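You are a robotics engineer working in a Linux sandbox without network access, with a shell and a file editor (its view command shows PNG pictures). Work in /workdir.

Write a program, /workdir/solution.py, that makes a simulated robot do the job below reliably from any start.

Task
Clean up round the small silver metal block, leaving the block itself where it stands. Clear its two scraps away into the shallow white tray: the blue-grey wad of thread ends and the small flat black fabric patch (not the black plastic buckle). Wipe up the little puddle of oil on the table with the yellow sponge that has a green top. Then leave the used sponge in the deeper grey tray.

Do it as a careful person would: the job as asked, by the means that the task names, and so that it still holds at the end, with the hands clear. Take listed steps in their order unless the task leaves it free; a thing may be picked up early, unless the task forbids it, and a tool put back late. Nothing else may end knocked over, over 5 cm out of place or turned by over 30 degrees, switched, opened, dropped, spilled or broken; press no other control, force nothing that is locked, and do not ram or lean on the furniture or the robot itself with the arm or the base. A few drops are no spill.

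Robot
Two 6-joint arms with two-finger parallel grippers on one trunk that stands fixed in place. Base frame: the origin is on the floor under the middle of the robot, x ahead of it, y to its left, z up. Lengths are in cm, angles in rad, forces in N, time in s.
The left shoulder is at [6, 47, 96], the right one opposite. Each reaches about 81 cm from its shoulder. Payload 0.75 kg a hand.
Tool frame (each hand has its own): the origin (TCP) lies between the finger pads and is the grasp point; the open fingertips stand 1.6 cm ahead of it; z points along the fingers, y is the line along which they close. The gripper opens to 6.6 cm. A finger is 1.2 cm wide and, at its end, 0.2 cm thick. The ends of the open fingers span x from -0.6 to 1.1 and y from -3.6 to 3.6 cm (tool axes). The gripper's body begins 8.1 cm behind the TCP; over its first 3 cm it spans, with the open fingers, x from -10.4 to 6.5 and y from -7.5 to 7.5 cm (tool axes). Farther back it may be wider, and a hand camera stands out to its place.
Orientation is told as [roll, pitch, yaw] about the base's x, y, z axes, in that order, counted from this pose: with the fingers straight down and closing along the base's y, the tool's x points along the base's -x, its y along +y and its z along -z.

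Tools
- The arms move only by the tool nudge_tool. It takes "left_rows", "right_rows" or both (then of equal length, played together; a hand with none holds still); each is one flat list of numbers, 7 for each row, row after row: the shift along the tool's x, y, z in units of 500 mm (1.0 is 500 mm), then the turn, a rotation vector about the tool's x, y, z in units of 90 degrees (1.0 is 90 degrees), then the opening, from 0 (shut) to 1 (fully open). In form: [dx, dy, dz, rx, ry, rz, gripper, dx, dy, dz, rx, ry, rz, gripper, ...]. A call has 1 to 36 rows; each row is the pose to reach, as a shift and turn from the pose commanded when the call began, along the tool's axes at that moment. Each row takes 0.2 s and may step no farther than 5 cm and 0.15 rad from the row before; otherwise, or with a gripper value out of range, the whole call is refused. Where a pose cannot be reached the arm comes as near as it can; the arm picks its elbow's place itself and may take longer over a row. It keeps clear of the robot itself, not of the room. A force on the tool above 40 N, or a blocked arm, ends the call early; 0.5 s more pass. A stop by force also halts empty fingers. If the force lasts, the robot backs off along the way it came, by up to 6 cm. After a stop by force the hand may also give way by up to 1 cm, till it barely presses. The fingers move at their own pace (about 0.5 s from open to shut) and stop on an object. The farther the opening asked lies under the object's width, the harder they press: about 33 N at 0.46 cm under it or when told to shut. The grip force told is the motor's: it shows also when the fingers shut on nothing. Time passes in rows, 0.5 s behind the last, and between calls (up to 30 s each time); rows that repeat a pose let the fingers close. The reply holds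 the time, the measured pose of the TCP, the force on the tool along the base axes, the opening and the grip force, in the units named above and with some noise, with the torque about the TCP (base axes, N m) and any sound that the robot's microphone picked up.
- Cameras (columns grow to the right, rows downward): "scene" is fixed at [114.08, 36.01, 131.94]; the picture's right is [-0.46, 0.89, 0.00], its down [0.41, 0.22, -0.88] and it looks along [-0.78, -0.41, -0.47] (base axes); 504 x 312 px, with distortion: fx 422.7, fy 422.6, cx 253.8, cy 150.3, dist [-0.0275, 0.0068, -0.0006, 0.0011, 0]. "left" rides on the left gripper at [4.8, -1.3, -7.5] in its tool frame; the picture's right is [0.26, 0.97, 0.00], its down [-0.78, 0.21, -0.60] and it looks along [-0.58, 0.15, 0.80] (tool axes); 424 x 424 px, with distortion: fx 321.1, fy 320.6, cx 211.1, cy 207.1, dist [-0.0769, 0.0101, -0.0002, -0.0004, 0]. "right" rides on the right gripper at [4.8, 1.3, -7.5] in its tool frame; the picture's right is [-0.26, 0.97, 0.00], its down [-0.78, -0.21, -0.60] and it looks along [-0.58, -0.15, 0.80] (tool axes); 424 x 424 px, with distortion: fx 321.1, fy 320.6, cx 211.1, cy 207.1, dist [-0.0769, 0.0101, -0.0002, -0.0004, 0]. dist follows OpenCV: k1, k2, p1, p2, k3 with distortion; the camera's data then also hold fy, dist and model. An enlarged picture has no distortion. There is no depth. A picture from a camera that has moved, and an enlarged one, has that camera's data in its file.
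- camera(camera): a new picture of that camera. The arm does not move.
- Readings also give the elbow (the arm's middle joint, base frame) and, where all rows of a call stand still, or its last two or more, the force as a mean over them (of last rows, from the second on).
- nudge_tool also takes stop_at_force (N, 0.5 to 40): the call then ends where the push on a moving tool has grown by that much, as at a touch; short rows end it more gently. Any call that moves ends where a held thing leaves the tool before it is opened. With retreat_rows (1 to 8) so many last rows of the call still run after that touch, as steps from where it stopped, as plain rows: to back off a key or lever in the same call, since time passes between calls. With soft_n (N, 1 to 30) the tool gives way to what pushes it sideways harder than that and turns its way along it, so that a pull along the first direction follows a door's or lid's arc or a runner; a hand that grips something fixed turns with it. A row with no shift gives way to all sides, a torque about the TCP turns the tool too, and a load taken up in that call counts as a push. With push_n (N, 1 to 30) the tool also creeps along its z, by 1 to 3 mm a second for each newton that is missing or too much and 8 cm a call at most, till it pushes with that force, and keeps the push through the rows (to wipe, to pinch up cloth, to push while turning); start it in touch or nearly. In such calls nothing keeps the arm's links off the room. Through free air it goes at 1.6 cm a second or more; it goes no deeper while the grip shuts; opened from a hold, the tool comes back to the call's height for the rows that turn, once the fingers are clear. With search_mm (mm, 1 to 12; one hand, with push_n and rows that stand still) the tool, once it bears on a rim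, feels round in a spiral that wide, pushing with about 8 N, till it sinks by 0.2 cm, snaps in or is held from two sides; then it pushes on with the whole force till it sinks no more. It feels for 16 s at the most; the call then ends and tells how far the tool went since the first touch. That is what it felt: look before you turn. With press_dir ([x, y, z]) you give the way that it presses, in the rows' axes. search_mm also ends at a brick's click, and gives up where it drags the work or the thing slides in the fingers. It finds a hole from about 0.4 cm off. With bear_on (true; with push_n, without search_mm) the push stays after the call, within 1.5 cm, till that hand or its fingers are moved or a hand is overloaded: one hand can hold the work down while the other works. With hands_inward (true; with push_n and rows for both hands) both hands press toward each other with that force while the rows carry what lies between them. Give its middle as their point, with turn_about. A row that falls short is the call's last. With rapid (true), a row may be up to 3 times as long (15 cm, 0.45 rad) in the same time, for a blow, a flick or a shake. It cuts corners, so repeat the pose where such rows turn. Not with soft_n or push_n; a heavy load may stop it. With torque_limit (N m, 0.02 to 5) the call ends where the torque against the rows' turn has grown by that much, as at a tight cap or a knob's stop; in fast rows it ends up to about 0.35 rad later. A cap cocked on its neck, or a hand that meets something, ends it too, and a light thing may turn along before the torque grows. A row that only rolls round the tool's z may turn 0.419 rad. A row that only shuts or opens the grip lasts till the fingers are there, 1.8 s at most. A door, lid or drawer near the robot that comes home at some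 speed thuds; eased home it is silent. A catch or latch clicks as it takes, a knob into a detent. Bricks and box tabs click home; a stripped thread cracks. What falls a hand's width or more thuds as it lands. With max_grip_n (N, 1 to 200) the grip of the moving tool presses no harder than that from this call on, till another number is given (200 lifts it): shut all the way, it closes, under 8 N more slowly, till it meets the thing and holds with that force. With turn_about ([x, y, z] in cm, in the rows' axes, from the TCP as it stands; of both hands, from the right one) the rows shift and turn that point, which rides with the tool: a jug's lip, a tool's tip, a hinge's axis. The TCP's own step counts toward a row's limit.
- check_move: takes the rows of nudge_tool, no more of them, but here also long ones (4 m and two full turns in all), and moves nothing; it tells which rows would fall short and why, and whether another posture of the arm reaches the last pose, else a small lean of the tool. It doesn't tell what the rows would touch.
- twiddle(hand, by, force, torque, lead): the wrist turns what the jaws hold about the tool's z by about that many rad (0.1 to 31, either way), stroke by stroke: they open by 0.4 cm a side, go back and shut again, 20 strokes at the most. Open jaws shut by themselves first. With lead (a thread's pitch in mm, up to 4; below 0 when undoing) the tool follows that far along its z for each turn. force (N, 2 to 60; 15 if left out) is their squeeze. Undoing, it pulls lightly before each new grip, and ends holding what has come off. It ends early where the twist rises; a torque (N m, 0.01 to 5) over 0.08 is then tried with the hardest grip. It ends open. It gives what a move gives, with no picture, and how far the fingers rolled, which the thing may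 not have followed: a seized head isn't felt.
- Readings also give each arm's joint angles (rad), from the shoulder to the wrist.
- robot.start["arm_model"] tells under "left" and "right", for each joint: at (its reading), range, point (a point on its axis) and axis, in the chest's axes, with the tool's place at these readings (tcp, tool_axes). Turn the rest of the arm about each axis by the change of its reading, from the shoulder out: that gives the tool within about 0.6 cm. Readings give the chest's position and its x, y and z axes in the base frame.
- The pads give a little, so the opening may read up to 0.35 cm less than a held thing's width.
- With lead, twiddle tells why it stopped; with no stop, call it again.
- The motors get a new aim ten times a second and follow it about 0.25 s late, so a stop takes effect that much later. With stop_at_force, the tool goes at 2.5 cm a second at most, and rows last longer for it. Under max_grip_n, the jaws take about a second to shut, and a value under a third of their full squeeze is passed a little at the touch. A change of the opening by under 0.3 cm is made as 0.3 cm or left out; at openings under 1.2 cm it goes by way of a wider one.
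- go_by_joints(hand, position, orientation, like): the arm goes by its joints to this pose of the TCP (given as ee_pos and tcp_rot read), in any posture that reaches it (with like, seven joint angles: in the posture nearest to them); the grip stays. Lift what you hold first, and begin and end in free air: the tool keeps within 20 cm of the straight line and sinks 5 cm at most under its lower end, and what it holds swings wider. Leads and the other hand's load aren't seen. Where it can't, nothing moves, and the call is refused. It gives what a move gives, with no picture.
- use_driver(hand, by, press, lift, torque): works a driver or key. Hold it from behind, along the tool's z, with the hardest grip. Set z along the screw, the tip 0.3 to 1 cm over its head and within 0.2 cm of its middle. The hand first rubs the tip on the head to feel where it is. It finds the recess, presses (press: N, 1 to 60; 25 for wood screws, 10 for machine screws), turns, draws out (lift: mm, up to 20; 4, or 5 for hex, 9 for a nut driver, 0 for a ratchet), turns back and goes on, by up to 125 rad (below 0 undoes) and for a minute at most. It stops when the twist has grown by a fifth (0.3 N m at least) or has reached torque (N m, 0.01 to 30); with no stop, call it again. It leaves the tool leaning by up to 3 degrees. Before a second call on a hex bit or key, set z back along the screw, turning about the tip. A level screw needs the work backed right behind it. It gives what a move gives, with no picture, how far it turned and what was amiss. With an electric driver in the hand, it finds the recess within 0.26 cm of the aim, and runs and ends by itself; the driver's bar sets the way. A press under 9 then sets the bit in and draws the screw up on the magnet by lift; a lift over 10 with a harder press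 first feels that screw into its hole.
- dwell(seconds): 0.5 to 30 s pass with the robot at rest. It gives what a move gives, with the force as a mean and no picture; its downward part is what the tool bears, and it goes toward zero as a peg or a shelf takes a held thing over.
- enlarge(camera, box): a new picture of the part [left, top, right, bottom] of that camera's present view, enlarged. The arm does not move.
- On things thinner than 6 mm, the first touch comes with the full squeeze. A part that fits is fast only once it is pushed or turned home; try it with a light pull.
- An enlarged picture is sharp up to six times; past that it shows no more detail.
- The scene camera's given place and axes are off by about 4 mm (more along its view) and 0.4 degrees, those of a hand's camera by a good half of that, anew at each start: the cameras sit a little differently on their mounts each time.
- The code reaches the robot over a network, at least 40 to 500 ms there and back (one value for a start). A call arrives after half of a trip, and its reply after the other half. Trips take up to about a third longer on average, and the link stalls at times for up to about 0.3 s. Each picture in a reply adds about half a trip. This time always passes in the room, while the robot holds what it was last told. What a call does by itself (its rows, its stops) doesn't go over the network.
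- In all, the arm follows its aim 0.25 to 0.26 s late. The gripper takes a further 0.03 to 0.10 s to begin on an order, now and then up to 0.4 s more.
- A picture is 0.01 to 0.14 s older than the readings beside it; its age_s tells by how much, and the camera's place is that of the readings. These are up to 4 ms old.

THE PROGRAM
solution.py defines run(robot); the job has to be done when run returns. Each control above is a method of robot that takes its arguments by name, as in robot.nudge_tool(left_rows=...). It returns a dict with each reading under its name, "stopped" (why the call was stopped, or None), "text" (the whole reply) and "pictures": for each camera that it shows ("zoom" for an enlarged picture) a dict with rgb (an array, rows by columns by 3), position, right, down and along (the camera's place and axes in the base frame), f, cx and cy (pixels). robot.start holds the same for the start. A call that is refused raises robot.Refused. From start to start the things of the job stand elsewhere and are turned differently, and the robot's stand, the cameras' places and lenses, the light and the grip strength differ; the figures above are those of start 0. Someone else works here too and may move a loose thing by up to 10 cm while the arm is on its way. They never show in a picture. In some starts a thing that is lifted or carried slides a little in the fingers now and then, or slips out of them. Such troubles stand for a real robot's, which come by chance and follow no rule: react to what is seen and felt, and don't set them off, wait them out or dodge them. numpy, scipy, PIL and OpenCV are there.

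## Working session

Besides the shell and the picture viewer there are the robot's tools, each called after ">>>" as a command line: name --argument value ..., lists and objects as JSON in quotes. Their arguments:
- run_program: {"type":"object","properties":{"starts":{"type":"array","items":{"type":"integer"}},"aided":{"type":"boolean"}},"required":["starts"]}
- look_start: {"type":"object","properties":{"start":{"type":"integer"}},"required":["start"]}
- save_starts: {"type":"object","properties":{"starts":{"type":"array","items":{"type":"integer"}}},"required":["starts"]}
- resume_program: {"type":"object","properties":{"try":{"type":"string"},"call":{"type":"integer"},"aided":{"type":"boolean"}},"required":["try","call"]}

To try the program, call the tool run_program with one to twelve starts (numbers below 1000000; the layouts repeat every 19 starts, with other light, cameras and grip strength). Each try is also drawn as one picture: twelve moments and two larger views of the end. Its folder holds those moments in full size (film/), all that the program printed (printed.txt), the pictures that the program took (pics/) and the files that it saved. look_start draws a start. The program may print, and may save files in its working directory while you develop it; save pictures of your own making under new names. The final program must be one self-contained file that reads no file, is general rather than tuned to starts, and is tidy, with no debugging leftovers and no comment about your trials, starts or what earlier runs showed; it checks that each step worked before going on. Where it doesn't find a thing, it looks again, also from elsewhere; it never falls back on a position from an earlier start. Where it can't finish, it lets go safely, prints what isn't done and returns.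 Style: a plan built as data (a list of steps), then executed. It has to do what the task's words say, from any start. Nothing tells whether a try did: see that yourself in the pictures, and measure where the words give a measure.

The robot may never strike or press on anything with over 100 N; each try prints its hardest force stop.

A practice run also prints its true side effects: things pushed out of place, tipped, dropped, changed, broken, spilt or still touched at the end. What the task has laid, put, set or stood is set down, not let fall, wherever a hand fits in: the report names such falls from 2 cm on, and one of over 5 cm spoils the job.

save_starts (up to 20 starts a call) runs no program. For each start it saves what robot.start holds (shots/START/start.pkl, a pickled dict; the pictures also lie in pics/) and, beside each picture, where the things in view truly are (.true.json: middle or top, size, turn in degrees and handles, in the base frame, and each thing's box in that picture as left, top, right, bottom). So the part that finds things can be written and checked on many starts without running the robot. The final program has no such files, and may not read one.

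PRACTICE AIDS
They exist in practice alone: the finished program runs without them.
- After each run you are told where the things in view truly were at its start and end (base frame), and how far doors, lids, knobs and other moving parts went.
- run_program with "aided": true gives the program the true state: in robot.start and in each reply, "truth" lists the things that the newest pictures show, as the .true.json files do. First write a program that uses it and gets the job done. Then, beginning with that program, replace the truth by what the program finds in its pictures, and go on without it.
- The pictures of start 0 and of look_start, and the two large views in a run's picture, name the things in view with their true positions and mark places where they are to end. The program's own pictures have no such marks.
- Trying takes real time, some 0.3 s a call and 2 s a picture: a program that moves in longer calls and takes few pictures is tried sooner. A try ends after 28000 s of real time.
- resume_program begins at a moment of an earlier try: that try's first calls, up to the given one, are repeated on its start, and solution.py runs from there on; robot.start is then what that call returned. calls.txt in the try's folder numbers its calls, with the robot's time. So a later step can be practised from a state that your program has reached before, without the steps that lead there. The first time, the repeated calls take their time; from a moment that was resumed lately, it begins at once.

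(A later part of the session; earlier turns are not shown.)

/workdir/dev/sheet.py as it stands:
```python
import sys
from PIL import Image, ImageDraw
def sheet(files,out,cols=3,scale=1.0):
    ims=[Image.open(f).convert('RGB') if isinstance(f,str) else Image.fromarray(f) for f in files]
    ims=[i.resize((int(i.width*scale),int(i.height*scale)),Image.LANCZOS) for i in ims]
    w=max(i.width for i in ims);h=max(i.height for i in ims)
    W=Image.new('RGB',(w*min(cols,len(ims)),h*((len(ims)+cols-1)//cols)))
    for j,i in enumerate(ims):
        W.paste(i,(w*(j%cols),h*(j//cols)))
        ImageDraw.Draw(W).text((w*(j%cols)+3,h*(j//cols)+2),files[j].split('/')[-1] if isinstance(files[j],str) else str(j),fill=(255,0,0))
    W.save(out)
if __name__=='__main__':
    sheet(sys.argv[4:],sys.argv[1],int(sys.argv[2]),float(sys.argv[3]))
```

```bash
cd /workdir; cat src/d_kin.py src/g_arm.py src/h_choose.py
```

```text
# ---------------------------------------------------------------- kinematics

SHOULDERS = {'left': np.array([6.0, 47.0, 96.0]), 'right': np.array([6.0, -47.0, 96.0])}
UPPER_ARM, FOREARM, HAND = 30.594, 30.0, 20.0


def about_y(angle):
    c, s = np.cos(angle), np.sin(angle)
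    return np.array([[c, 0, s], [0, 1, 0], [-s, 0, c]])


def about_z(angle):
    c, s = np.cos(angle), np.sin(angle)
    return np.array([[c, -s, 0], [s, c, 0], [0, 0, 1]])


def leaning(azimuth, tilt):
    """Tool axes with the fingers closing level and pointing down, but leaning out toward an azimuth."""
    return about_z(azimuth) @ about_y(np.pi - tilt)


def elbow_and_wrist(hand, joints):
    plane = about_z(joints[0])
    elbow = SHOULDERS[hand] + UPPER_ARM * plane @ about_y(joints[1])[:, 2]
    return elbow, elbow + FOREARM * plane @ about_y(joints[1] + joints[2])[:, 2]


def forward(hand, joints):
    """Tool position and axes for the joints: swing, shoulder, elbow, forearm roll, wrist bend and spin."""
    swing, shoulder, elbow, roll, bend, spin = joints
    axes = about_z(swing) @ about_y(shoulder + elbow) @ about_z(roll) @ about_y(bend) @ about_z(spin)
    return elbow_and_wrist(hand, joints)[1] + HAND * axes[:, 2], axes


def inverse(hand, position, axes):
    """The joints for a tool pose, with the elbow up; a pose out of reach gives a straight arm."""
    wrist = position - HAND * axes[:, 2] - SHOULDERS[hand]
    reach, slope = np.linalg.norm(wrist), np.arctan2(np.hypot(wrist[0], wrist[1]), wrist[2])
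    swing = np.arctan2(wrist[1], wrist[0])
    shoulder = slope - np.arccos(min(1, (UPPER_ARM ** 2 + reach ** 2 - FOREARM ** 2) / (2 * UPPER_ARM * reach)))
    forearm = slope + np.arccos(min(1, (FOREARM ** 2 + reach ** 2 - UPPER_ARM ** 2) / (2 * FOREARM * reach)))
    rest = (about_z(swing) @ about_y(forearm)).T @ axes
    return np.array([swing, shoulder, forearm - shoulder, np.arctan2(rest[1, 2], rest[0, 2]),
                     np.arccos(np.clip(rest[2, 2], -1, 1)), np.arctan2(rest[2, 1], -rest[2, 0])])


def strain(joints):
    """How awkward a posture is: below 1 it is clear of a straight arm, a straight wrist and the joints' ends."""
    _, shoulder, elbow, roll, bend, spin = joints
    return max(0.0, (0.85 - elbow) / 0.5, (elbow - 2.4) / 0.35, (0.65 - bend) / 0.4, (bend - 1.8) / 0.25,
               (abs(roll) - 1.8) / 0.7, (abs(spin) - 2.3) / 0.5, (shoulder - 1.2) / 0.17)


def read_pose(reply, hand):
    axes = Rotation.from_euler('xyz', reply[hand + '_tcp_rot']).as_matrix() @ about_y(np.pi)
    return np.array(reply[hand + '_ee_pos'], float), axes


def picture_pose(picture):
    axes = Rotation.from_matrix(np.column_stack([picture['right'], picture['down'], picture['along']]))
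    return np.array(picture['position'], float), axes.as_matrix()


def displaced(pose, error):
    """A position and axes after a shift and a turn."""
    return pose[0] + error[:3], turn(error[3:]) @ pose[1]


# ---------------------------------------------------------------- moving

PLAY = np.array([1.5, 19.0, 7.0, 1.5, 2.5, 2.0]) / 1000    # how far friction lets each joint trail its command
JOINT_RANGE = np.array([(-3.0, 3.0), (-1.0, 1.4), (0.25, 2.8), (-2.6, 2.6), (0.15, 2.1), (-2.9, 2.9)]).T
MOST_ROWS, LONGEST_ROW = 36, 4.5
SAFE_HEIGHT = TABLE + 8.0                                  # above this a hand meets nothing


def sag(joints):
    """What has to be added to a command to make up for the arm's weight."""
    return np.array([0, 0.009 - 0.031 * np.sin(joints[1]), 0, 0, 0, 0])


def hand_points(position, axes, opening):
    """The points of a hand that can meet things on the table; the first four are the fingertips."""
    y = opening / 2
    fingers = [(1.1, y + 0.3, 1.6), (-0.6, y + 0.3, 1.6), (1.5, y + 1.0, -0.5), (1.7, y + 1.4, -1.5),
               (1.9, y + 1.8, -2.5), (2.2, y + 2.3, -4.0), (2.5, y + 2.7, -5.5)]
    camera = [(6.5, side, z) for side in (0.5, 1.9, 3.3) for z in (-6.5, -7.8, -9.0)] + [(5.2, 2.0, -6.0)]
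    body = [(3.5, 7.5, -8.1), (3.5, 6.0, -8.1), (3.5, 4.5, -8.1), (4.0, 2.0, -13.0), (-10.4, 3.0, -8.1)]
    half = np.array(fingers + camera + body)
    return np.stack([half, half * [1, -1, 1]], 1).reshape(-1, 3) @ axes.T + position


def poses_between(start, end, step):
    """Evenly spaced tool poses on the straight way from one to another."""
    shift, rotation = end[0] - start[0], turn_between(start[1], end[1])
    count = int(np.ceil(max(np.linalg.norm(shift) / step, np.linalg.norm(rotation) / 0.1, 0.5)))
    return [displaced(start, np.append(shift, rotation) * k / count) for k in range(1, count + 1)]


class Arm:
    """Moves one tool to true poses, allowing for the errors of its readings and the friction of its joints."""

    def __init__(self, robot, world, hand):
        self.robot, self.world, self.hand = robot, world, hand
        self.lead = np.zeros(6)     # how far the command lies ahead of the readings
        self.grip = 1.0

    @property
    def pose(self):
        return self.world.tool(self.hand)

    @property
    def opening(self):
        return self.world.opening[self.hand]

    def send(self, rows, **options):
        reply = self.robot.nudge_tool(**{self.hand + '_rows': [float(value) for row in rows for value in row]},
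                                      **options)
        self.world.note(reply)
        mishap = reply['stopped'] or next((key for key in reply if 'out of reach' in key), None)
        if mishap:
            self.lead = np.zeros(6)
            kind = Slip if 'left the tool' in mishap else Overload if 'force' in mishap else Trouble
            raise kind(f'the {self.hand} arm was stopped: {mishap}')
        return reply

    def drive(self, path, touching=False):
        """Run through postures.  Friction alone can look like an overload, so in free air the arm tries again."""
        for _ in range(2):
            try:
                return self.follow(path, touching)
            except Overload:
                if touching:
                    return None
                path = path[np.argmin(np.linalg.norm(path - self.world.joints[self.hand], axis=1)):]
        return self.follow(path, touching)

    def follow(self, path, touching):
        """Send the rows for some postures; while touching, what holds the joints back is not taken for friction."""
        before = self.world.joints[self.hand]
        aims, turned, lead = [before + self.lead + sag(before)], before, np.clip(self.lead, -2 * PLAY, 2 * PLAY)
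        for joints in path:
            way, moves = np.sign(joints - turned), np.abs(joints - turned) > 1.5e-3
            lead, turned = np.where(moves, way * np.maximum(way * lead, PLAY), lead), np.where(moves, joints, turned)
            aims.append(joints + lead + sag(joints))
        poses = [forward(self.hand, aims[0])]
        for aim in aims[1:]:
            poses += poses_between(poses[-1], forward(self.hand, aim), LONGEST_ROW)
        poses.append(poses[-1])
        for first in range(0, len(poses) - 1, MOST_ROWS):
            origin, axes = poses[first]
            self.send([[*(pose[0] - origin) @ axes / 50, *turn_between(axes, pose[1]) @ axes / (np.pi / 2), self.grip]
                       for pose in poses[first + 1:first + 1 + MOST_ROWS]])
        after = self.world.joints[self.hand]
        self.lead = aims[-1] - after - sag(after)
        if not touching:
            far = (after - before) * np.sign(lead) > 0.03
            self.lead = np.where(far, np.sign(lead) * PLAY, np.clip(self.lead, -1.5 * PLAY, 1.5 * PLAY))

    def line(self, *poses, step=2.0, touching=False):
        """Move the tool on straight lines through poses; where the arm cannot, it goes by its joints instead."""
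        corners, start = [self.pose, *poses], self.world.joints[self.hand]
        path = [self.world.joints_for(self.hand, *pose)
                for first, second in zip(corners, corners[1:]) for pose in poses_between(first, second, step)]
        if max(map(strain, path)) > max(1.25, strain(start)):
            path = np.linspace(start, np.clip(path[-1], *JOINT_RANGE), len(path) + 2)[1:]
        self.drive(path, touching)

    def settle(self, position, axes, tolerance, step=1.0):
        """Move the tool to a pose in free air, and correct it until it is there."""
        for _ in range(6):
            self.line((position, axes), step=step)
            if np.linalg.norm(self.pose[0] - position) < tolerance:
                return

    def centre(self, position, axes, tolerance):
        """Correct the tool's place along the line on which the fingers close, and nothing else."""
        for _ in range(5):
            miss = (position - self.pose[0]) @ axes[:, 1]
            if abs(miss) < tolerance:
                return
            self.line((self.pose[0] + miss * axes[:, 1], self.pose[1]))

    def lower(self, position, axes, tolerance=0.15):
        """Bring the tool straight down to a pose; returns how far above it the tool was held up."""
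        for _ in range(8):
            height = self.pose[0][2] - position[2]
            if height < tolerance:
                break
            self.line((position + max(0.0, height - 1.2) * UP, axes), step=0.5, touching=True)
            if height - (self.pose[0][2] - position[2]) < 0.2 * min(height, 1.2) and self.lead[1] > 1.7 * PLAY[1]:
                break
        return self.pose[0][2] - position[2]

    def rise(self, position, axes, tolerance=0.3):
        """Bring the tool straight up to a pose."""
        for _ in range(3):
            if self.pose[0][2] < position[2] - tolerance:
                self.line((position, axes), step=0.7)

    def raised(self, joints):
        """A posture with the shoulder lifted until the whole hand is at a safe height."""
        joints = joints.copy()
        for _ in range(3):
            position, axes = self.world.tool(self.hand, joints)
            lack = max(0.0, SAFE_HEIGHT - hand_points(position, axes, OPEN)[:, 2].min())
            joints[1] -= lack / np.linalg.norm((position - SHOULDERS[self.hand])[:2])
        return joints

    def travel(self, position, axes):
        """Swing the empty hand to a pose by its joints, at a safe height."""
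        start, end = self.world.joints[self.hand], self.world.joints_for(self.hand, position, axes)
        path = np.linspace(start, end, 2 + int(np.max(np.abs(end - start) * [2, 2, 1.5, 1, 1, 1]) / 0.09))
        self.drive([self.raised(joints) for joints in path] + [end])

    def set_grip(self, opening, force=200):
        """Move the fingers; returns the force with which they then press."""
        self.grip = opening / OPEN
        return self.send([[0, 0, 0, 0, 0, 0, self.grip]] * 3, max_grip_n=force)[self.hand + '_gripper_force']


# ---------------------------------------------------------------- choosing grasps and ways

# How a thing is taken: the gap between the fingertips and its underside, how far the fingers open beyond its
# width, the grip force, the least opening with the thing well in the grip, the turns of the hand from its long
# side, the likeliest first, and the best lean of the hand.
Handling = namedtuple('Handling', 'gap room force least_width turns tilt')
HANDLING = {
    'wad': Handling(0.9, 1.6, 10, 0.8, (0, 10, -10, 20, -20, 30, -30), 35),
    'patch': Handling(0.0, 1.4, 8, 2.8, (0, 5, -5, 90, 85, 95), 20),
    'sponge': Handling(1.0, 0.1, 9, 2.9, (0,), 45),
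}
Grasp = namedtuple('Grasp', 'cost hand turn tilt')
Hold = namedtuple('Hold', 'name grasp offset')      # offset: the middle of the thing's underside in the tool frame
Way = namedtuple('Way', 'cost poses')               # the poses through which a held thing goes once it is down
NO_WAY = Way(np.inf, [])
TILTS = range(0, 51, 5)
NEAR_LOOK, FAR_LOOK = (5.5, 4.0), (11.0, 9.0)       # how far behind and above a grasp the hand looks at it
NUDGE = 0.7                                         # how far a finger pushes the sponge into line
CLEARANCE = 2.0                                     # under a carried thing
OVALS = ((2.6, 1.2), (1.4, 1.4))                    # half lengths and widths of what the sponge rubs, the better first
PRESS = 0.5                                         # how far the sponge is aimed below the table top


def grasp_pose(name, pose, grasp):
    """The tool pose that puts the finger pads on the middle of a thing's sides."""
    gap, azimuth = HANDLING[name].gap, pose[3] + grasp.turn
    cos, sin = np.cos(grasp.tilt), np.sin(grasp.tilt)
    height = gap + 1.6 * cos + 1.1 * sin
    ahead = min((height - 0.4 * sin - (gap + KINDS[name].size[2]) / 2) / cos, 1.5) * sin - 0.4 * cos
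    return pose[:3] + height * UP - ahead * heading(azimuth), leaning(azimuth, grasp.tilt)


def grasp_opening(name, grasp):
    return min(OPEN, KINDS[name].size[int(abs(np.cos(grasp.turn)) > 0.7)] + HANDLING[name].room)


def hold_of(name, pose, grasp, tool):
    """How a thing sits in the hand once the fingers have shut on it and drawn it to their middle."""
    return Hold(name, grasp, (pose[:3] - tool[0]) @ tool[1] * [1, 0, 1])


def tool_for(hold, pose):
    """The tool pose that brings a held thing to a pose."""
    axes = leaning(pose[3] + hold.grasp.turn, hold.grasp.tilt)
    return pose[:3] - axes @ hold.offset, axes


def backed(pose, offset):
    """A tool pose drawn back and raised."""
    return pose[0] - offset[0] * np.cross(pose[1][:, 1], UP) + offset[1] * UP, pose[1]


def hand_clearance(world, tool, name, grasp):
    """How far a hand at a thing stays above the table and the other things; its fingertips may come closer."""
    points = hand_points(*tool, grasp_opening(name, grasp))
    gaps = points[:, 2] - world.ground(points, 0.7, [name])
    return min(gaps[4:].min(), gaps[:4].min() + 1.0)


def worst_strain(world, hand, tools):
    return max(strain(world.joints_for(hand, *tool)) for tool in tools)


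def look_out(world, hand, tool):
    """The farthest pose behind a grasp from which the hand can come straight to it."""
    near = backed(tool, NEAR_LOOK)
    way = [near] + poses_between(near, backed(tool, FAR_LOOK), 1.5)
    return [pose for k, pose in enumerate(way) if k == 0 or worst_strain(world, hand, way[1:k + 1]) < 1][-1]


def effort(load, gap):
    """The cost of a strain below 1 and of a gap under the hand."""
    return load ** 2 / (1.4 - load) + max(0, 1 - gap) + 2 * max(0, 0.5 - gap)


def grasps(world, hand, name, pose, tilts):
    """The best way in which a hand can take a thing at a pose, for each lean that has one."""
    handling = HANDLING[name]
    for tilt in tilts:
        found = []
        for (rank, angle), flip in product(enumerate(handling.turns), (0, 180)):
            grasp = Grasp(0, hand, (angle + flip) * DEG, tilt * DEG)
            tool = grasp_pose(name, pose, grasp)
            beside = [(tool[0] + side * NUDGE * tool[1][:, 1] + UP, tool[1]) for side in (1, -1) if name == 'sponge']
            load = worst_strain(world, hand, [tool, backed(tool, (0, 4)), backed(tool, NEAR_LOOK), *beside])
            gap = hand_clearance(world, tool, name, grasp) if load < 1 else 0
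            if gap > 0.2:
                found.append(grasp._replace(cost=effort(load, gap) + 0.08 * rank + abs(tilt - handling.tilt) / 40))
        yield from sorted(found)[:1]


def carry_path(world, hold, start, end):
    """The tool poses that carry a held thing level from above one pose to above another, clear of the rest."""
    tools = [tool_for(hold, np.array([pose[0], pose[1], TABLE, pose[3]])) for pose in (start, end)]
    tools[1:] = poses_between(*tools, 2.0)
    size = KINDS[hold.name].size
    underside = placed(np.vstack([ring(size[0] * k, size[1], 0.5, 0) for k in (0.4, 1)]),
                       np.array([0, 0, 0, -hold.grasp.turn])) @ leaning(0, hold.grasp.tilt) + hold.offset
    points = np.vstack([np.vstack([underside @ axes.T + position, hand_points(position, axes, OPEN)])
                        for position, axes in tools])
    lift = np.max(world.ground(points, 1.2, [hold.name]) - points[:, 2]) + CLEARANCE
    return [backed(tool, (0, lift)) for tool in tools]


def best_way(world, hold, start, ways):
    """Of some ways, the best that the hand can follow with its thing, coming from a pose if one is given."""
    hand, rated, best = hold.grasp.hand, [], NO_WAY
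    for cost, poses in ways:
        first = tool_for(hold, poses[0])
        if worst_strain(world, hand, [first]) < 1:
            tools = [tool_for(hold, pose) for pose in poses[::2]]
            load = worst_strain(world, hand, tools + [backed(first, (0, 4))])
            gap = min(hand_clearance(world, tool, hold.name, hold.grasp) for tool in tools) if load < 1 else 0
            if gap > 0.1:
                swing = 0 if start is None else abs(wrap(poses[0][3] - start[3]))
                rated.append(Way(cost + effort(load, gap) + 0.25 * swing, poses))
    for cost, poses in sorted(rated, key=lambda way: way.cost)[:200]:
        if cost < best.cost:
            path = carry_path(world, hold, poses[0] if start is None else start, poses[0])
            load = worst_strain(world, hand, path)
            if load < max(1.0, worst_strain(world, hand, path[:1]) + 0.05) and cost + 0.5 * load ** 2 < best.cost:
                best = Way(cost + 0.5 * load ** 2, poses)
    return best


def journey_cost(world, hold, start, legs):
    """The cost of taking a held thing through the legs of a journey, each of them a list of ways."""
    way = best_way(world, hold, start, legs[0])
    return way.cost + (journey_cost(world, hold, way.poses[-1], legs[1:]) if way.poses and legs[1:] else 0)


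def first_hold(world, name, grasp):
    return hold_of(name, world[name], grasp, grasp_pose(name, world[name], grasp))


def best_grasp(world, hands, name, legs):
    """The grasp that suits a thing and the journey ahead of it best, if there is any."""
    best = Grasp(np.inf, None, 0, 0)
    for grasp in sorted(grasp for hand in hands for grasp in grasps(world, hand, name, world[name], TILTS)):
        if grasp.cost < best.cost:
            cost = grasp.cost + journey_cost(world, first_hold(world, name, grasp), world[name], legs)
            best = grasp._replace(cost=cost) if cost < best.cost else best
    return best if best.hand else None


def fitting_tilts(world, hand, name, legs):
    """The two leans of a hand that suit a thing's journey best, wherever it begins."""
    holds = {tilt: first_hold(world, name, Grasp(0, hand, 0, tilt * DEG)) for tilt in TILTS}
    costs = {tilt: journey_cost(world, hold, None, legs) + abs(tilt - HANDLING[name].tilt) / 40
             for tilt, hold in holds.items()}
    return [tilt for tilt in sorted(costs, key=costs.get)[:2] if costs[tilt] < np.inf]


def room_round(world, name, pose, but=()):
    """The gap between a thing at a pose and the other things."""
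    size = KINDS[name].size
    rim = placed(np.vstack([ring(size[0] * k, size[1], 0.5, 0) for k in (0.4, 1)]), pose)
    return min([outside(rim, world[other], KINDS[other].size).min()
                for other in world.lying - {name, *but}], default=np.inf)


def margin_in(world, name, pose, tray):
    """The gap between a thing at a pose and the inside of a tray's wall."""
    size = KINDS[name].size
    return -outside(placed(ring(size[0], size[1], 0.5, 0), pose), world[tray], np.array(KINDS[tray].size) - 1.2).max()


def tray_ways(world, name, tray):
    """Places for a thing in a tray; the first scrap keeps to one end, to leave room for the second."""
    first = name in SCRAPS and all(margin_in(world, scrap, world[scrap], tray) < 0 for scrap in SCRAPS if scrap != name)
    ways = []
    for x, y, angle in product(range(-5, 6), range(-3, 4), range(0, 360, 10)):
        pose = np.append(placed(np.array([x, y, TRAY_FLOOR]), world[tray]), world[tray][3] + angle * DEG)
        margin = margin_in(world, name, pose, tray)
        if margin > 0.7:
            margin = min(margin, room_round(world, name, pose, [tray]) - 0.5)
            ways.append(Way(0.8 * max(0, 2.3 - margin) ** 2 + 0.2 * first * (5 - abs(x)), [pose]))
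    return ways


def table_ways(world, name, hand, tilts, puddle):
    """Places on the bare, dry table from which a hand can take a thing at one of some leans."""
    ways = []
    for x, y, angle in product(range(44, 60, 3), range(-18, 19, 3), range(0, 180, 15)):
        pose = np.array([x, y, TABLE, angle * DEG])
        room = min(room_round(world, name, pose), outside(puddle, pose, KINDS[name].size).min(initial=np.inf))
        for grasp in sorted(grasps(world, hand, name, pose, tilts if room > 1.5 else []))[:1]:
            cost = 2 * grasp.cost + 0.2 * max(0, 4 - room) + 0.02 * np.linalg.norm((pose - world[name])[:2])
            ways += [Way(cost, [pose + [0, 0, 0, flip]]) for flip in (0, np.pi)]
    return ways


def wiping_ways(world, oil):
    """Ovals in which the sponge rubs over some points of the table."""
    ways, middle = [], (oil.min(0) + oil.max(0)) / 2 - PRESS * UP
    phases = np.linspace(-np.pi, np.pi, 13)
    circle = np.column_stack([np.cos(phases), np.sin(phases), np.zeros_like(phases)])
    for (rank, oval), x, y, yaw in product(enumerate(OVALS), (-1.5, 0, 1.5), (-0.8, 0, 0.8), np.arange(36) * 10 * DEG):
        poses = [np.append(point, yaw) for point in placed(circle * [*oval, 0] + [x, y, 0], np.append(middle, yaw))]
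        room = min(room_round(world, 'sponge', pose) for pose in poses[::2])
        if room > 1:
            ways.append(Way(0.6 * rank + 0.3 * max(0, 3 - room) ** 2 + 0.25 * abs(x) + 0.6 * abs(y), poses))
    return ways
```

```bash
cd /workdir; cat src/i_job.py; cat dev/wrap.py dev/lib.py dev/ex_survey.py
```

```text
# ---------------------------------------------------------------- the steps

PARKED = {hand: (np.array([24.0, 29.0 * side, 108.0]), leaning(-45 * DEG * side, 0))
          for hand, side in (('left', 1), ('right', -1))}
HOMES = {'wad': 'white tray', 'patch': 'white tray', 'sponge': 'grey tray'}
FINGERTIP = np.array([0.9, 3.3, 1.72])
EMPTY = 0.2             # an opening below which the fingers hold nothing
FELT = 1.2              # a grip force above which the fingers have met something
TIP_ROOM = 0.7          # under the fingertips as they open, so that they do not drag a tray along
ASIDE = 11.0            # how far the sponge is drawn back to show what it has wiped
ATTEMPTS = 6


def other_hand(hand):
    return 'left' if hand == 'right' else 'right'


class Job:
    def __init__(self, robot):
        self.world = World(robot.start)
        self.eyes = Eyes(robot, self.world)
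        self.arms = {hand: Arm(robot, self.world, hand) for hand in SHOULDERS}
        self.hold = None
        self.puddle = np.zeros((0, 3))      # where oil was seen
        for hand in SHOULDERS:
            self.world.calibrate_mount(hand, robot.start['pictures'][hand])

    # ---- finding

    def park(self, *hands):
        for hand in hands:
            if np.linalg.norm(self.arms[hand].pose[0] - PARKED[hand][0]) > 4:
                self.arms[hand].travel(*PARKED[hand])

    def views(self, *points):
        """Pictures of some points of the table: of the scene, and then through each hand from nearby."""
        self.park(*SHOULDERS)
        yield self.eyes.take('scene')
        for point, hand in product(points, SHOULDERS):
            azimuth = np.arctan2(*(point[:3] - SHOULDERS[hand])[1::-1])
            spot = np.array([point[0], point[1], TABLE + 20])
            poses = [(spot - back * heading(azimuth), leaning(azimuth, tilt * DEG))
                     for back, tilt in ((15, 0), (23, 10), (33, 20))]
            for pose in [pose for pose in poses if worst_strain(self.world, hand, [pose]) < 1][:1]:
                self.park(other_hand(hand))
                self.arms[hand].travel(*pose)
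                self.eyes.look(hand)
                yield self.eyes.take(hand)

    def locate(self, name, centre, radius):
        points = [centre] if radius < EVERYWHERE else [MIDDLE + [-6, y, 0] for y in (24, 0, -24)]
        if not any(self.eyes.find(shot, name, centre, radius) for shot in self.views(*points)):
            raise Trouble(f'the {name} was not found')

    def locate_again(self, name):
        if not self.eyes.find_again(name):
            try:
                self.locate(name, self.world[name], NEARBY)
            except Trouble:
                self.locate(name, MIDDLE, EVERYWHERE)

    def survey(self):
        if not any(self.eyes.find_block(shot) for shot in self.views(MIDDLE)):
            self.locate('block', MIDDLE, EVERYWHERE)
        for name in ('sponge', 'white tray', 'grey tray'):
            self.locate(name, MIDDLE, EVERYWHERE)
        for name in SCRAPS:
            self.locate(name, self.world['block'], NEARBY)
        for hand in SHOULDERS:
            self.eyes.look(hand)

    def find_puddle(self):
        block = self.world['block']
        for shot in self.views(block):
            oil = self.eyes.oil(shot, block, 22)
            if len(oil):
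                oil = self.eyes.oil(self.eyes.closer(shot, oil.mean(0), 13), oil.mean(0), 6)
            if len(oil) * OIL_GRID ** 2 > 3:
                return oil
        raise Trouble('the oil was not found')

    def oil_left(self):
        """The points of the puddle and round it that are not seen to be clean."""
        middle = self.puddle.mean(0)
        shot = self.eyes.zoom(middle, 13)
        return np.vstack([self.eyes.oil(shot, middle, 5), self.puddle[~self.eyes.bare(shot, self.puddle)]])

    def is_home(self, name):
        return name in self.world.lying and margin_in(self.world, name, self.world[name], HOMES[name]) > -0.5

    # ---- handling

    @property
    def arm(self):
        """The arm that holds a thing."""
        return self.arms[self.hold.grasp.hand]

    def hand_for(self, tray):
        return min(SHOULDERS, key=lambda hand: np.linalg.norm(SHOULDERS[hand] - self.world[tray][:3]))

    def held_pose(self):
        position, axes = self.arm.pose
        return np.append(position + axes @ self.hold.offset, np.arctan2(-axes[0, 1], axes[1, 1]) - self.hold.grasp.turn)

    def take(self, name, journeys):
        """Get a thing into a hand for the first of some journeys that it can make; if need be, lay it ready first."""
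        world = self.world
        if self.hold and self.arm.opening < HANDLING[name].least_width:
            raise Trouble(f'the {name} has rolled over in the fingers')
        for hand, legs in journeys:
            if self.hold:
                if self.arm.hand == hand and journey_cost(world, self.hold, self.held_pose(), legs) < np.inf:
                    return
            elif grasp := best_grasp(world, [hand], name, legs):
                return self.pick(name, grasp)
        for hand, legs in journeys:
            if ways := table_ways(world, name, hand, fitting_tilts(world, hand, name, legs), self.puddle):
                if self.hold is None:
                    self.pick(name, best_grasp(world, SHOULDERS, name, [ways]))
                self.put(self.carry_to_best(ways)[0])
                return self.pick(name, best_grasp(world, [hand], name, legs))
        raise Trouble(f'no hand can bring the {name} where it has to go')

    def pick(self, name, grasp):
        if grasp is None:
            raise Trouble(f'the {name} lies where it cannot be taken')
        world, hand, handling = self.world, grasp.hand, HANDLING[name]
        arm, planned = self.arms[hand], world[name]

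        def target():
            return grasp_pose(name, world[name], grasp)

        def aim():
            if not (self.eyes.look(hand, name) and same_place(world[name], planned, 2.5, 15 * DEG)):
                raise Trouble(f'the {name} is not where it was')

        self.park(other_hand(hand))
        arm.grip = grasp_opening(name, grasp) / OPEN
        arm.travel(*look_out(world, hand, target()))
        aim()
        arm.settle(*backed(target(), NEAR_LOOK), 0.5, step=2.0)
        aim()
        arm.settle(*backed(target(), (0, KINDS[name].size[2] - handling.gap + 0.9)), 0.5)
        aim()
        position, axes = target()
        if name == 'sponge':
            position = self.straddle(arm, position, axes)
        else:
            arm.centre(position, axes, 0.2)
        if arm.lower(position, axes) < 0.8:
            arm.set_grip(0, handling.force)
        if not handling.least_width < arm.opening < grasp_opening(name, grasp) - 0.3:
            self.withdraw(name, grasp)
            raise Trouble(f'the fingers did not get a good hold of the {name}')
        position, axes = arm.pose
        self.hold = hold_of(name, world[name], grasp, arm.pose)
        world.held[hand] = (world.body(name) - position) @ axes
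        world.lying.discard(name)
        world.touch(position)

    def straddle(self, arm, position, axes):
        """Get the fingertips round the sponge, which only just fits, and return the grasp's new position.

        One finger goes in first and nudges the sponge into line; then the other rolls in.
        """
        def pose(side, rise, push, roll):
            tip, rolled = FINGERTIP * [1, -side, 1], turn(side * roll * DEG * np.cross(axes[:, 1], UP)) @ axes
            return position + (axes - rolled) @ tip + rise * UP + side * push * axes[:, 1], rolled

        depth = KINDS['sponge'].size[2] - HANDLING['sponge'].gap + 0.1
        side = min((1, -1), key=lambda side: worst_strain(self.world, arm.hand, [pose(side, depth, 0, 12)]))
        arm.settle(*pose(side, depth + 0.9, -0.4, 12), 0.4)
        arm.lower(*pose(side, depth - 0.6, -0.4, 12))
        arm.line(pose(side, depth - 0.6, 0.2, 12), step=0.3)
        arm.line(pose(side, depth - 1.0, NUDGE, 0), step=0.2)
        return pose(side, 0, NUDGE, 0)[0]

    def check_hold(self):
        if self.arm.opening < EMPTY:
            raise Trouble(f'the {self.hold.name} slipped from the fingers')

    def carry(self, pose):
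        """Bring the held thing above a pose."""
        path = carry_path(self.world, self.hold, self.held_pose(), pose)
        self.arm.rise(*path[0])
        self.check_hold()
        self.arm.line(path[-1])
        self.check_hold()

    def carry_to_best(self, ways):
        """Bring the held thing above the start of the best of some ways, and return that way's poses."""
        poses = best_way(self.world, self.hold, self.held_pose(), ways).poses
        if not poses:
            raise Trouble(f'there is no place within reach for the {self.hold.name}')
        self.carry(poses[0])
        return poses

    def put(self, pose):
        """Set the held thing down at a pose, let go and make sure that it lies there."""
        arm, (name, grasp, _) = self.arm, self.hold
        position, axes = tool_for(self.hold, pose)
        position += max(0, pose[2] + TIP_ROOM - hand_points(position, axes, OPEN)[:4, 2].min()) * UP
        arm.line((position + 1.2 * UP, axes), step=1.0)
        arm.lower(position, axes, 0.2)
        self.check_hold()
        self.withdraw(name, grasp)
        self.note_release()
        self.park(arm.hand)
        self.locate_again(name)

    def withdraw(self, name, grasp):
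        """Open the fingers and lift them off a thing."""
        arm = self.arms[grasp.hand]
        position, axes = arm.pose
        if name == 'sponge':
            self.work_loose(arm, position, axes)
        with suppress(Slip):
            arm.set_grip(grasp_opening(name, grasp))
        with suppress(Slip):
            arm.rise(position + (KINDS[name].size[2] + 0.7) * UP, axes)

    @staticmethod
    def work_loose(arm, position, axes):
        """The sponge jams in open fingers that slide along it, so it is let slip out of them a little at a time."""
        for height in np.arange(1, 6) * 0.8:
            with suppress(Slip):
                arm.rise(position + height * UP, axes)
                arm.set_grip(OPEN)
                if arm.set_grip(KINDS['sponge'].size[1] - 1.1) < FELT:
                    return
        raise Trouble('the sponge does not come out of the fingers')

    def note_release(self):
        """From now on the held thing is taken to lie under the hand."""
        world, name, pose = self.world, self.hold.name, self.held_pose()
        pose[2] = world.support(pose)
        if name == 'wad':
            world.kinds[name] = SQUEEZED_WAD
        if name == 'sponge':
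            world.kinds[name] = SPONGE_IN_TRAY if pose[2] > TABLE else KINDS[name]
        world.touch(pose)
        world.lay(name, pose, 0.7)
        del world.held[self.hold.grasp.hand]
        self.hold = None

    # ---- the steps of the plan

    def store(self, name):
        """Put a thing in its tray."""
        world, tray = self.world, HOMES[name]
        if self.is_home(name):
            return
        self.take(name, [(self.hand_for(tray), [tray_ways(world, name, tray)])])
        place = aimed_at = None
        for _ in range(4):
            self.eyes.find_again(tray)
            if place is not None and same_place(world[tray], aimed_at, 0.7, 4 * DEG):
                self.put(place)
                break
            aimed_at, place = world[tray], self.carry_to_best(tray_ways(world, name, tray))[0]
        if not self.is_home(name):
            raise Trouble(f'the {name} did not come to lie in the {tray}')

    def wipe(self):
        """Rub the sponge over the oil until none is seen."""
        world = self.world
        if not len(self.puddle):
            self.puddle = self.find_puddle()
        oil = self.oil_left()
        for _ in range(5):
            if len(oil) * OIL_GRID ** 2 < 0.1:
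                return
            ways, hand = wiping_ways(world, oil), self.hand_for(HOMES['sponge'])
            self.take('sponge', [(hand, [ways, tray_ways(world, 'sponge', HOMES['sponge'])]), (other_hand(hand), [ways])])
            poses = self.carry_to_best(ways)
            oval = [tool_for(self.hold, pose) for pose in poses]
            self.arm.lower(*oval[0])
            self.arm.line(*oval[1:] * 3, touching=True)
            self.check_hold()
            self.carry(poses[0] - np.append(ASIDE * heading(poses[0][3] + self.hold.grasp.turn), 0))
            oil = self.oil_left()
        raise Trouble('some oil is left on the table')

    def inspect(self):
        """Take the hands away and see that everything lies in its tray."""
        self.look_round()
        for name in HOMES:
            self.store(name)
        self.park(*SHOULDERS)

    # ---- getting over trouble

    def look_round(self):
        """Find anew whatever was found before."""
        self.park(*SHOULDERS)
        for name in KINDS:
            if name == 'block' and name in self.world.lying:
                self.eyes.find_again(name)
            elif name in self.world.lying:
                self.locate_again(name)

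    def free_hands(self):
        """Set down what is held where it was taken from, and take the hands away."""
        if self.hold and self.arm.opening < EMPTY:
            self.note_release()
        elif self.hold:
            self.carry(self.world[self.hold.name])
            self.put(self.world[self.hold.name])
        self.park(*SHOULDERS)


PLAN = [
    ('find the things', Job.survey, ()),
    ('put the wad of thread ends in the white tray', Job.store, ('wad',)),
    ('put the fabric patch in the white tray', Job.store, ('patch',)),
    ('wipe up the oil', Job.wipe, ()),
    ('put the sponge in the grey tray', Job.store, ('sponge',)),
    ('check the work', Job.inspect, ()),
]


def run(robot):
    job = Job(robot)
    for index, (words, step, arguments) in enumerate(PLAN):
        for attempt in range(ATTEMPTS):
            try:
                if attempt:
                    job.free_hands()
                    job.look_round()
                step(job, *arguments)
                break
            except (Trouble, robot.Refused) as trouble:
                print(f'Trying to {words}: {trouble}.')
        else:
            with suppress(Trouble, robot.Refused):
                job.free_hands()
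            print('Not done: ' + '; '.join(words for words, _, _ in PLAN[index:]) + '.')
            return
    print('The job is done.')


# ======== development wrapper
import pickle, time, traceback
np.set_printoptions(precision=2, suppress=True, linewidth=220)
DBG = []; LOG = []; INFO = {}; STATE = {'depth': 0}
def dbg(*a): DBG.append(' '.join(str(x) for x in a))
class Logged:
    def __init__(s, r): s.r = r; s.start = r.start; s.Refused = r.Refused; LOG.append(('start', {}, r.start)); s.truth = r.start.get('truth', []); STATE['r'] = s
    def __getattr__(s, n):
        def f(**kw):
            o = getattr(s.r, n)(**kw); LOG.append((n, kw, o)); s.truth = o.get('truth', [])
            return o
        return f
NAMES = {'wad': 'wad', 'patch': 'patch', 'sponge': 'sponge', 'white tray': 'drip tray', 'grey tray': 'grey tray', 'block': 'cassette'}
def tru(name):
    t = [t for t in STATE['r'].truth if NAMES[name] in t['name'] and 'centre' in t] or [t for t in STATE['r'].truth if name in t['name'] and 'centre' in t]
    if t and 'corners' in t[0]:
        c = np.array(t[0]['corners']); d = c[:, None] - c[None]; k = np.argsort(np.linalg.norm(d[0], axis=1))[2]
        return f"T{t[0]['centre']}y{np.degrees(np.arctan2(d[0, k, 1], d[0, k, 0])):.0f}^{t[0]['top_z']}"
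    return f"T{t[0]['centre']}y{t[0].get('yaw', '')}t{t[0].get('tilt', '')}" if t else ''
def draw(shot, world, seen=(), text='', points=None):
    im = np.uint8(np.clip(shot.rgb * 190, 0, 255)).copy(); im[shot.hidden > 0] = np.uint8(im[shot.hidden > 0] * 0.8) + np.uint8([0, 0, 30])
    for n in world.lying:
        if shot.depth(world.body(n)).min() < 1: continue
        for e in world.kinds[n].edges:
            X, N = shot.outline(placed(e.points, world[n]), e.side, 60)
            for u in shot.project(X): cv2.circle(im, tuple(np.clip(u, -999, 999).round().astype(int).tolist()), 1, (0, 255, 0) if n in seen else (255, 0, 0), -1)
    if points is not None and len(points):
        for u in shot.project(points[::3]): cv2.circle(im, tuple(np.clip(u, -999, 999).round().astype(int).tolist()), 0, (255, 0, 255), -1)
    cv2.putText(im, text, (60, 14), 0, .5, (255, 255, 0), 1)
    return im
WORLDS = {}
def keep(w):
    import copy
    d = copy.deepcopy({k: v for k, v in w.__dict__.items() if k != 'kinds'}); d['squeezed'] = w.kinds['wad'] is SQUEEZED_WAD; d['intray'] = w.kinds['sponge'] is SPONGE_IN_TRAY; WORLDS.setdefault(len(LOG) - 1, d)
def save_pic(im): cv2.imwrite('d%03d.jpg' % (len(LOG) - 1), im[..., ::-1])
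def _patch():
    om, ou, olook, oad, osend, oline, otrack, oshot, ooil = Eyes.match, World.update, Eyes.look, Eyes.adopt, Arm.send, Arm.line, Eyes.track, Eyes.shot, Eyes.oil
    def shot(s, *a): keep(s.world); STATE['shot'] = oshot(s, *a); STATE['seen'] = []; return STATE['shot']
    def track(s, shot, name, d):
        ok = otrack(s, shot, name, d); STATE['seen'] += [name] * ok
        return ok
    def match(s, shot, name, d, score, pose):
        f = shot.fit(s.world.kinds[name], pose) if score > 0.1 else None
        INFO[name] = INFO.get(name, name[:5]) + f' {score:.2f}' + (f'/{f.quality:.2f}/{f.seen:.1f}' if f else ''); return om(s, shot, name, d, score, pose)
    def upd(s, predict, names, measured, noise):
        v, sl = s.linearised(predict, names); n = measured - v; c = n @ np.linalg.solve(sl @ s.covariance @ sl.T + noise, n)
        INFO[names[0]] = INFO.get(names[0], '') + f' x{c:.0f}'; return ou(s, predict, names, measured, noise)
    def look(s, h, name=None):
        INFO.clear(); w = s.world; rel = lambda: w[name][:3] - w.tool(h)[0] if name in w.lying else 0
        b = rel(); ok = olook(s, h, name)
        dbg(len(LOG) - 1, 'look', h[0], name, ok, ' | '.join(INFO.values()), *([f'rel {rel() - b}', w[name], tru(name)] if name else []))
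        save_pic(draw(STATE['shot'], w, STATE['seen'], str(len(LOG) - 1))); return ok
    def adopt(s, name, ss):
        INFO.clear(); ok = oad(s, name, ss); dbg(len(LOG) - 1, 'adopt', name, ok, *INFO.values(), s.world[name] if ok else '', tru(name))
        save_pic(draw(STATE['shot'], s.world, [name] * int(ok), str(len(LOG) - 1))); return ok
    def oil(s, shot, c, r):
        p = ooil(s, shot, c, r); dbg(len(LOG) - 1, 'OIL', f'{len(p) * OIL_GRID ** 2:.1f}', p.mean(0) if len(p) else '')
        save_pic(draw(shot, s.world, (), str(len(LOG) - 1), p)); return p
    def send(s, rows, **o):
        try: return osend(s, rows, **o)
        finally:
            l = LOG[-1][2]; h = s.hand; g = getattr(s, 'goal', None); s.goal = None; n = STATE.get('name')
            dbg(len(LOG) - 1, f"t{l['time_s']:.0f}", h[0], len(rows), s.pose[0], 'err' if g else '', s.pose[0] - g[0] if g else '',
                f"F{np.linalg.norm(l[h + '_wrist_force']):.0f}", 'w', l[h + '_grip_width'], l[h + '_gripper_force'], f'st {strain(s.world.joints[h]):.2f}', tru(n) if n else '', l['stopped'] or '', *[f'{k}:{v}' for k, v in l.items() if 'reach' in k or 'sound' in k])
    def line(s, *p, **k): s.goal = p[-1]; return oline(s, *p, **k)
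    Eyes.match, World.update, Eyes.look, Eyes.adopt, Arm.send, Arm.line, Eyes.track, Eyes.shot, Eyes.oil = match, upd, look, adopt, send, line, track, shot, oil
    def traced(name):
        f = getattr(Job, name)
        def g(s, *a):
            if name == 'pick': STATE['name'] = a[0]
            short = [x if not isinstance(x, (list, Arm)) else '..' for x in a]
            if name == 'pick' and a[1]: short = [a[0], f'cost {a[1].cost:.2f} {a[1].hand} turn {a[1].turn / DEG:.0f} tilt {a[1].tilt / DEG:.0f}']
            dbg('##', name, *(short if name != 'straddle' else []))
            try: out = f(s, *a)
            except Trouble as t: dbg('!!', name, t); raise
            return out
        setattr(Job, name, g)
    for name in ('pick', 'straddle', 'carry', 'put', 'locate', 'look_round', 'free_hands'): traced(name)
_patch()
def finish():
    open('dbg.txt', 'w').write('\n'.join(DBG) + '\n'); pickle.dump(LOG, open('log.pkl', 'wb')); pickle.dump(WORLDS, open('worlds.pkl', 'wb'))
_run = run
def run(robot):
    try: _run(Logged(robot))
    except Exception:
        dbg(traceback.format_exc()); print(traceback.format_exc()[-700:])
    finally: finish()
import sys,json,pickle,time,glob
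exec(''.join(open(f).read() for f in sorted(glob.glob('/workdir/src/[a-z]_*.py'))))
from fit0 import truth
from sheet import sheet
np.set_printoptions(precision=2,suppress=True,linewidth=220)
def true_poses(things):
    T=truth(things);T.pop('green',None)
    if 'grey' in T:T['grey'][3]+=np.pi/2
    return {{'white':'white tray','grey':'grey tray'}.get(k,k):v for k,v in T.items()}
def start_truth(i):
    T=true_poses(sum([json.load(open(f'/workdir/shots/{i}/pics/000_{k}.true.json'))['things'] for k in('scene','left','right')],[]))
    T.setdefault('block',T['wad']-[2.8,0,2.2,0]);T.setdefault('patch',T['wad']-[6.3,0,0,0]);return T
def draw(shot,world,seen=(),text=''):
    im=np.uint8(np.clip(shot.rgb*190,0,255)).copy();im[shot.hidden>0]=im[shot.hidden>0]//2+np.uint8([0,0,60])
    for n in world.lying:
        if shot.depth(world.body(n)).min()<1:continue
        for e in world.kinds[n].edges:
            X,N=shot.outline(placed(e.points,world[n]),e.side,80)
            for u in shot.project(X): cv2.circle(im,tuple(np.clip(u,-999,999).round().astype(int).tolist()),1,(0,255,0) if n in seen else (255,0,0),-1)
    cv2.putText(im,text,(30,14),0,.45,(255,255,0),1)
    return im

class Moment:
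    """the world and picture of a logged call"""
    cache={}
    def __init__(s,run,call):
        import copy
        run=glob.glob(f'/workdir/runs/{run}*')[0]
        if run not in s.cache: s.cache[run]=pickle.load(open(run+'/log.pkl','rb')),pickle.load(open(run+'/worlds.pkl','rb'))
        L,W=s.cache[run]; d=copy.deepcopy(W[call]); w=World.__new__(World); w.kinds=dict(KINDS)
        if d.pop('squeezed'): w.kinds['wad']=SQUEEZED_WAD
        if d.pop('intray',0): w.kinds['sponge']=SPONGE_IN_TRAY
        w.__dict__.update(d); s.world=w; s.reply=L[call][2]; s.log=L
        (k,p),=s.reply['pictures'].items(); s.eyes=Eyes(None,w); s.shot=s.eyes.shot('scene' if k=='zoom' else k,p)

def moment(run, c):
    """world, shot of a call of a run given by its full folder name"""
    import copy
    run='/workdir/runs/'+run.split('/')[-1]
    if run not in Moment.cache: Moment.cache[run]=pickle.load(open(run+'/log.pkl','rb')),pickle.load(open(run+'/worlds.pkl','rb'))
    L,W=Moment.cache[run]; d=copy.deepcopy(W[c]); w=World.__new__(World); w.kinds=dict(KINDS)
    if d.pop('squeezed'): w.kinds['wad']=SQUEEZED_WAD
    if d.pop('intray',0): w.kinds['sponge']=SPONGE_IN_TRAY
    w.__dict__.update(d); (k,p),=L[c][2]['pictures'].items(); e=Eyes(None,w)
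    return w,e,e.shot('scene' if k=='zoom' else k,p)


def _survey_report(job):
    job.puddle = job.find_puddle()
    t = {}
    for n, kw, o in LOG:
        for x in o.get('truth', []):
            for k, v in NAMES.items():
                if v in x['name'] and 'centre' in x: t[k] = x
    ref = job.world['wad'][:2] - t['wad']['centre'][:2]
    print('SURVEY', len(LOG), ' '.join(f"{k[:5]} {np.linalg.norm(job.world[k][:2] - t[k]['centre'][:2] - ref):.1f}" + (f"/{wrap(job.world[k][3] - t[k]['yaw'] * DEG, np.pi / 2) / DEG:.0f}" if 'yaw' in t[k] else '') for k in t), f'oil {len(job.puddle) * OIL_GRID ** 2:.0f}')
PLAN[1:] = [('report', _survey_report, ())]
```

```bash
cd /workdir; head -40 runs/014_start39/dbg.txt | cut -c1-260; ls runs/014_start39/d0*.jpg | head -40 | xargs -n1 basename | tr '\n' ' '
```

```text
1 t4 l 15 [ 23.96  29.07 107.81]   F14 w 6.6 0.1 st 0.00  
2 t8 r 15 [ 24.06 -29.03 107.69]   F12 w 6.6 0.1 st 0.00  
4 adopt block True block 0.69/1.00/0.7 x0 [62.   -8.48 80.   -0.  ] 
## locate sponge [60. -2. 80.] 56.0
6 adopt sponge True spong 0.88/1.00/1.0 x0 [47.77  5.89 80.    0.94] T[48.0, 5.2, 81.6]y53^83.2
## locate white tray [60. -2. 80.] 56.0
8 adopt white tray True white 0.75/1.00/1.0 x1 [ 68.26 -31.09  80.     0.  ] 
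## locate grey tray [60. -2. 80.] 56.0
10 adopt grey tray True grey  0.63/0.99/0.8 x0 [52.45 29.3  80.    1.52] T[52.5, 28.7, 81.7]y-3.0t0
## locate wad [62.07 -8.46 80.   -0.  ] 14.0
12 adopt wad True wad 0.46/0.66/1.0 0.34/0.52/1.0 0.26/0.60/1.0 0.32/0.74/1.0 x11 [65.87 -9.17 82.19  1.68] T[64.8, -9.0, 83.7]y0.0t0
## locate patch [62.03 -8.3  80.    0.  ] 14.0
14 adopt patch True patch 0.78/1.00/0.7 x0 [58.46 -8.27 82.2   3.14] T[58.5, -9.0, 82.5]y0.0t0
15 look l None False spong 0.82/1.00/1.0 x7 | block 0.36/0.72/0.7 x17 | white 0.53/0.51/0.5 | grey  0.54/0.99/0.4 x1 | wad 0.41/0.53/1.0 | patch 0.79/0.88/1.0 x4
16 look r None False spong 0.83/1.00/1.0 x4 | block 0.51/0.71/0.7 x4 | wad 0.27/0.42/1.0 | patch 0.71/0.82/1.0 x1
## pick wad cost 2.36 right turn -30 tilt 50
17 t36 r 26 [ 61.42 -19.7   94.56]   F20 w 6.6 0.0 st 0.00 T[64.8, -9.0, 83.7]y0.0t0 
18 look r wad True wad 0.40/0.62/1.0 x50 x11 rel [-1.78  1.28  0.42] [64.61 -8.98 82.19  2.15] T[64.8, -9.0, 83.7]y0.0t0
!! pick the wad is not where it was
## free_hands
19 t43 r 25 [ 23.94 -28.54 107.51]   F15 w 6.6 0.0 st 0.00 T[64.8, -9.0, 83.7]y0.0t0 
## look_round
20 adopt sponge True spong 0.91/1.00/1.0 x0 [47.71  5.81 79.99  0.94] T[48.0, 5.2, 81.6]y53^83.2
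21 adopt block True block 0.71/1.00/0.7 x1 [62.08 -8.47 80.02 -0.01] 
22 adopt white tray True white 0.87/1.00/1.0 x1 [ 68.41 -31.14  80.01   0.01] 
23 adopt grey tray True grey  0.58/0.99/0.8 x0 [52.04 29.52 80.    1.52] T[52.5, 28.7, 81.7]y-3.0t0
26 adopt wad True wad 0.23/0.50/1.0 0.36/0.66/1.0 0.33/0.74/1.0 0.41/0.65/1.0 0.31/0.65/1.0 x11 [65.86 -9.3  82.19  1.68] T[64.8, -9.0, 83.7]y0.0t0
27 adopt patch True patch 0.81/1.00/0.7 x0 [58.43 -8.44 82.19  3.15] T[58.5, -9.0, 82.5]y0.0t0
## pick wad cost 2.32 right turn -30 tilt 50
28 t57 r 25 [ 61.18 -19.79  94.47]   F18 w 6.6 0.0 st 0.00 T[64.8, -9.0, 83.7]y0.0t0 
29 look r wad True wad 0.41/0.63/0.7 x16 rel [-1.37  0.2  -0.13] [65.4  -9.32 82.19  1.75] T[64.8, -9.0, 83.7]y0.0t0
30 t59 r 5 [ 63.54 -14.88  89.19] err [ 0.12 -0.05  0.23] F25 w 6.6 0.1 st 0.00 T[64.8, -9.0, 83.7]y0.0t0 
31 look r wad True patch 0.52/1.00/0.5 x32 | wad 0.51/0.72/1.0 x38 x5 rel [-0.86 -0.08  0.1 ] [64.57 -9.36 82.19  1.46] T[64.8, -9.0, 83.7]y0.0t0
32 t62 r 7 [64.24 -9.85 87.99] err [-0.12 -0.2   0.03] F19 w 6.6 0.1 st 0.29 T[64.8, -9.0, 83.7]y0.0t0 
33 look r wad False wad 0.33/0.54/0.6 rel [0. 0. 0.] [64.57 -9.36 82.19  1.46] T[64.8, -9.0, 83.7]y0.0t0
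!! pick the wad is not where it was
## free_hands
34 t70 r 31 [ 23.8  -28.77 107.55]   F13 w 6.6 0.0 st 0.00 T[64.8, -9.0, 83.7]y0.0t0 
## look_round
35 adopt sponge True spong 0.91/1.00/1.0 x0 [47.28  5.82 80.    0.94] T[48.0, 5.2, 81.6]y53^83.2
d004.jpg d006.jpg d008.jpg d010.jpg d012.jpg d014.jpg d015.jpg d016.jpg d018.jpg d020.jpg d021.jpg d022.jpg d023.jpg d026.jpg d027.jpg d029.jpg d031.jpg d033.jpg d035.jpg d036.jpg d037.jpg d038.jpg d041.jpg d042.jpg d044.jpg d047.jpg d049.jpg d051.jpg d052.jpg d053.jpg d054.jpg d057.jpg d058.jpg d060.jpg d062.jpg d064.jpg d066.jpg d067.jpg d068.jpg d069.jpg 
```

```bash
cd /workdir; r=runs/014_start39; python3 dev/sheet.py /tmp/s.png 3 1.2 $r/d012.jpg $r/d015.jpg $r/d016.jpg $r/d018.jpg $r/d031.jpg $r/d033.jpg
```

```text
(no output)
```

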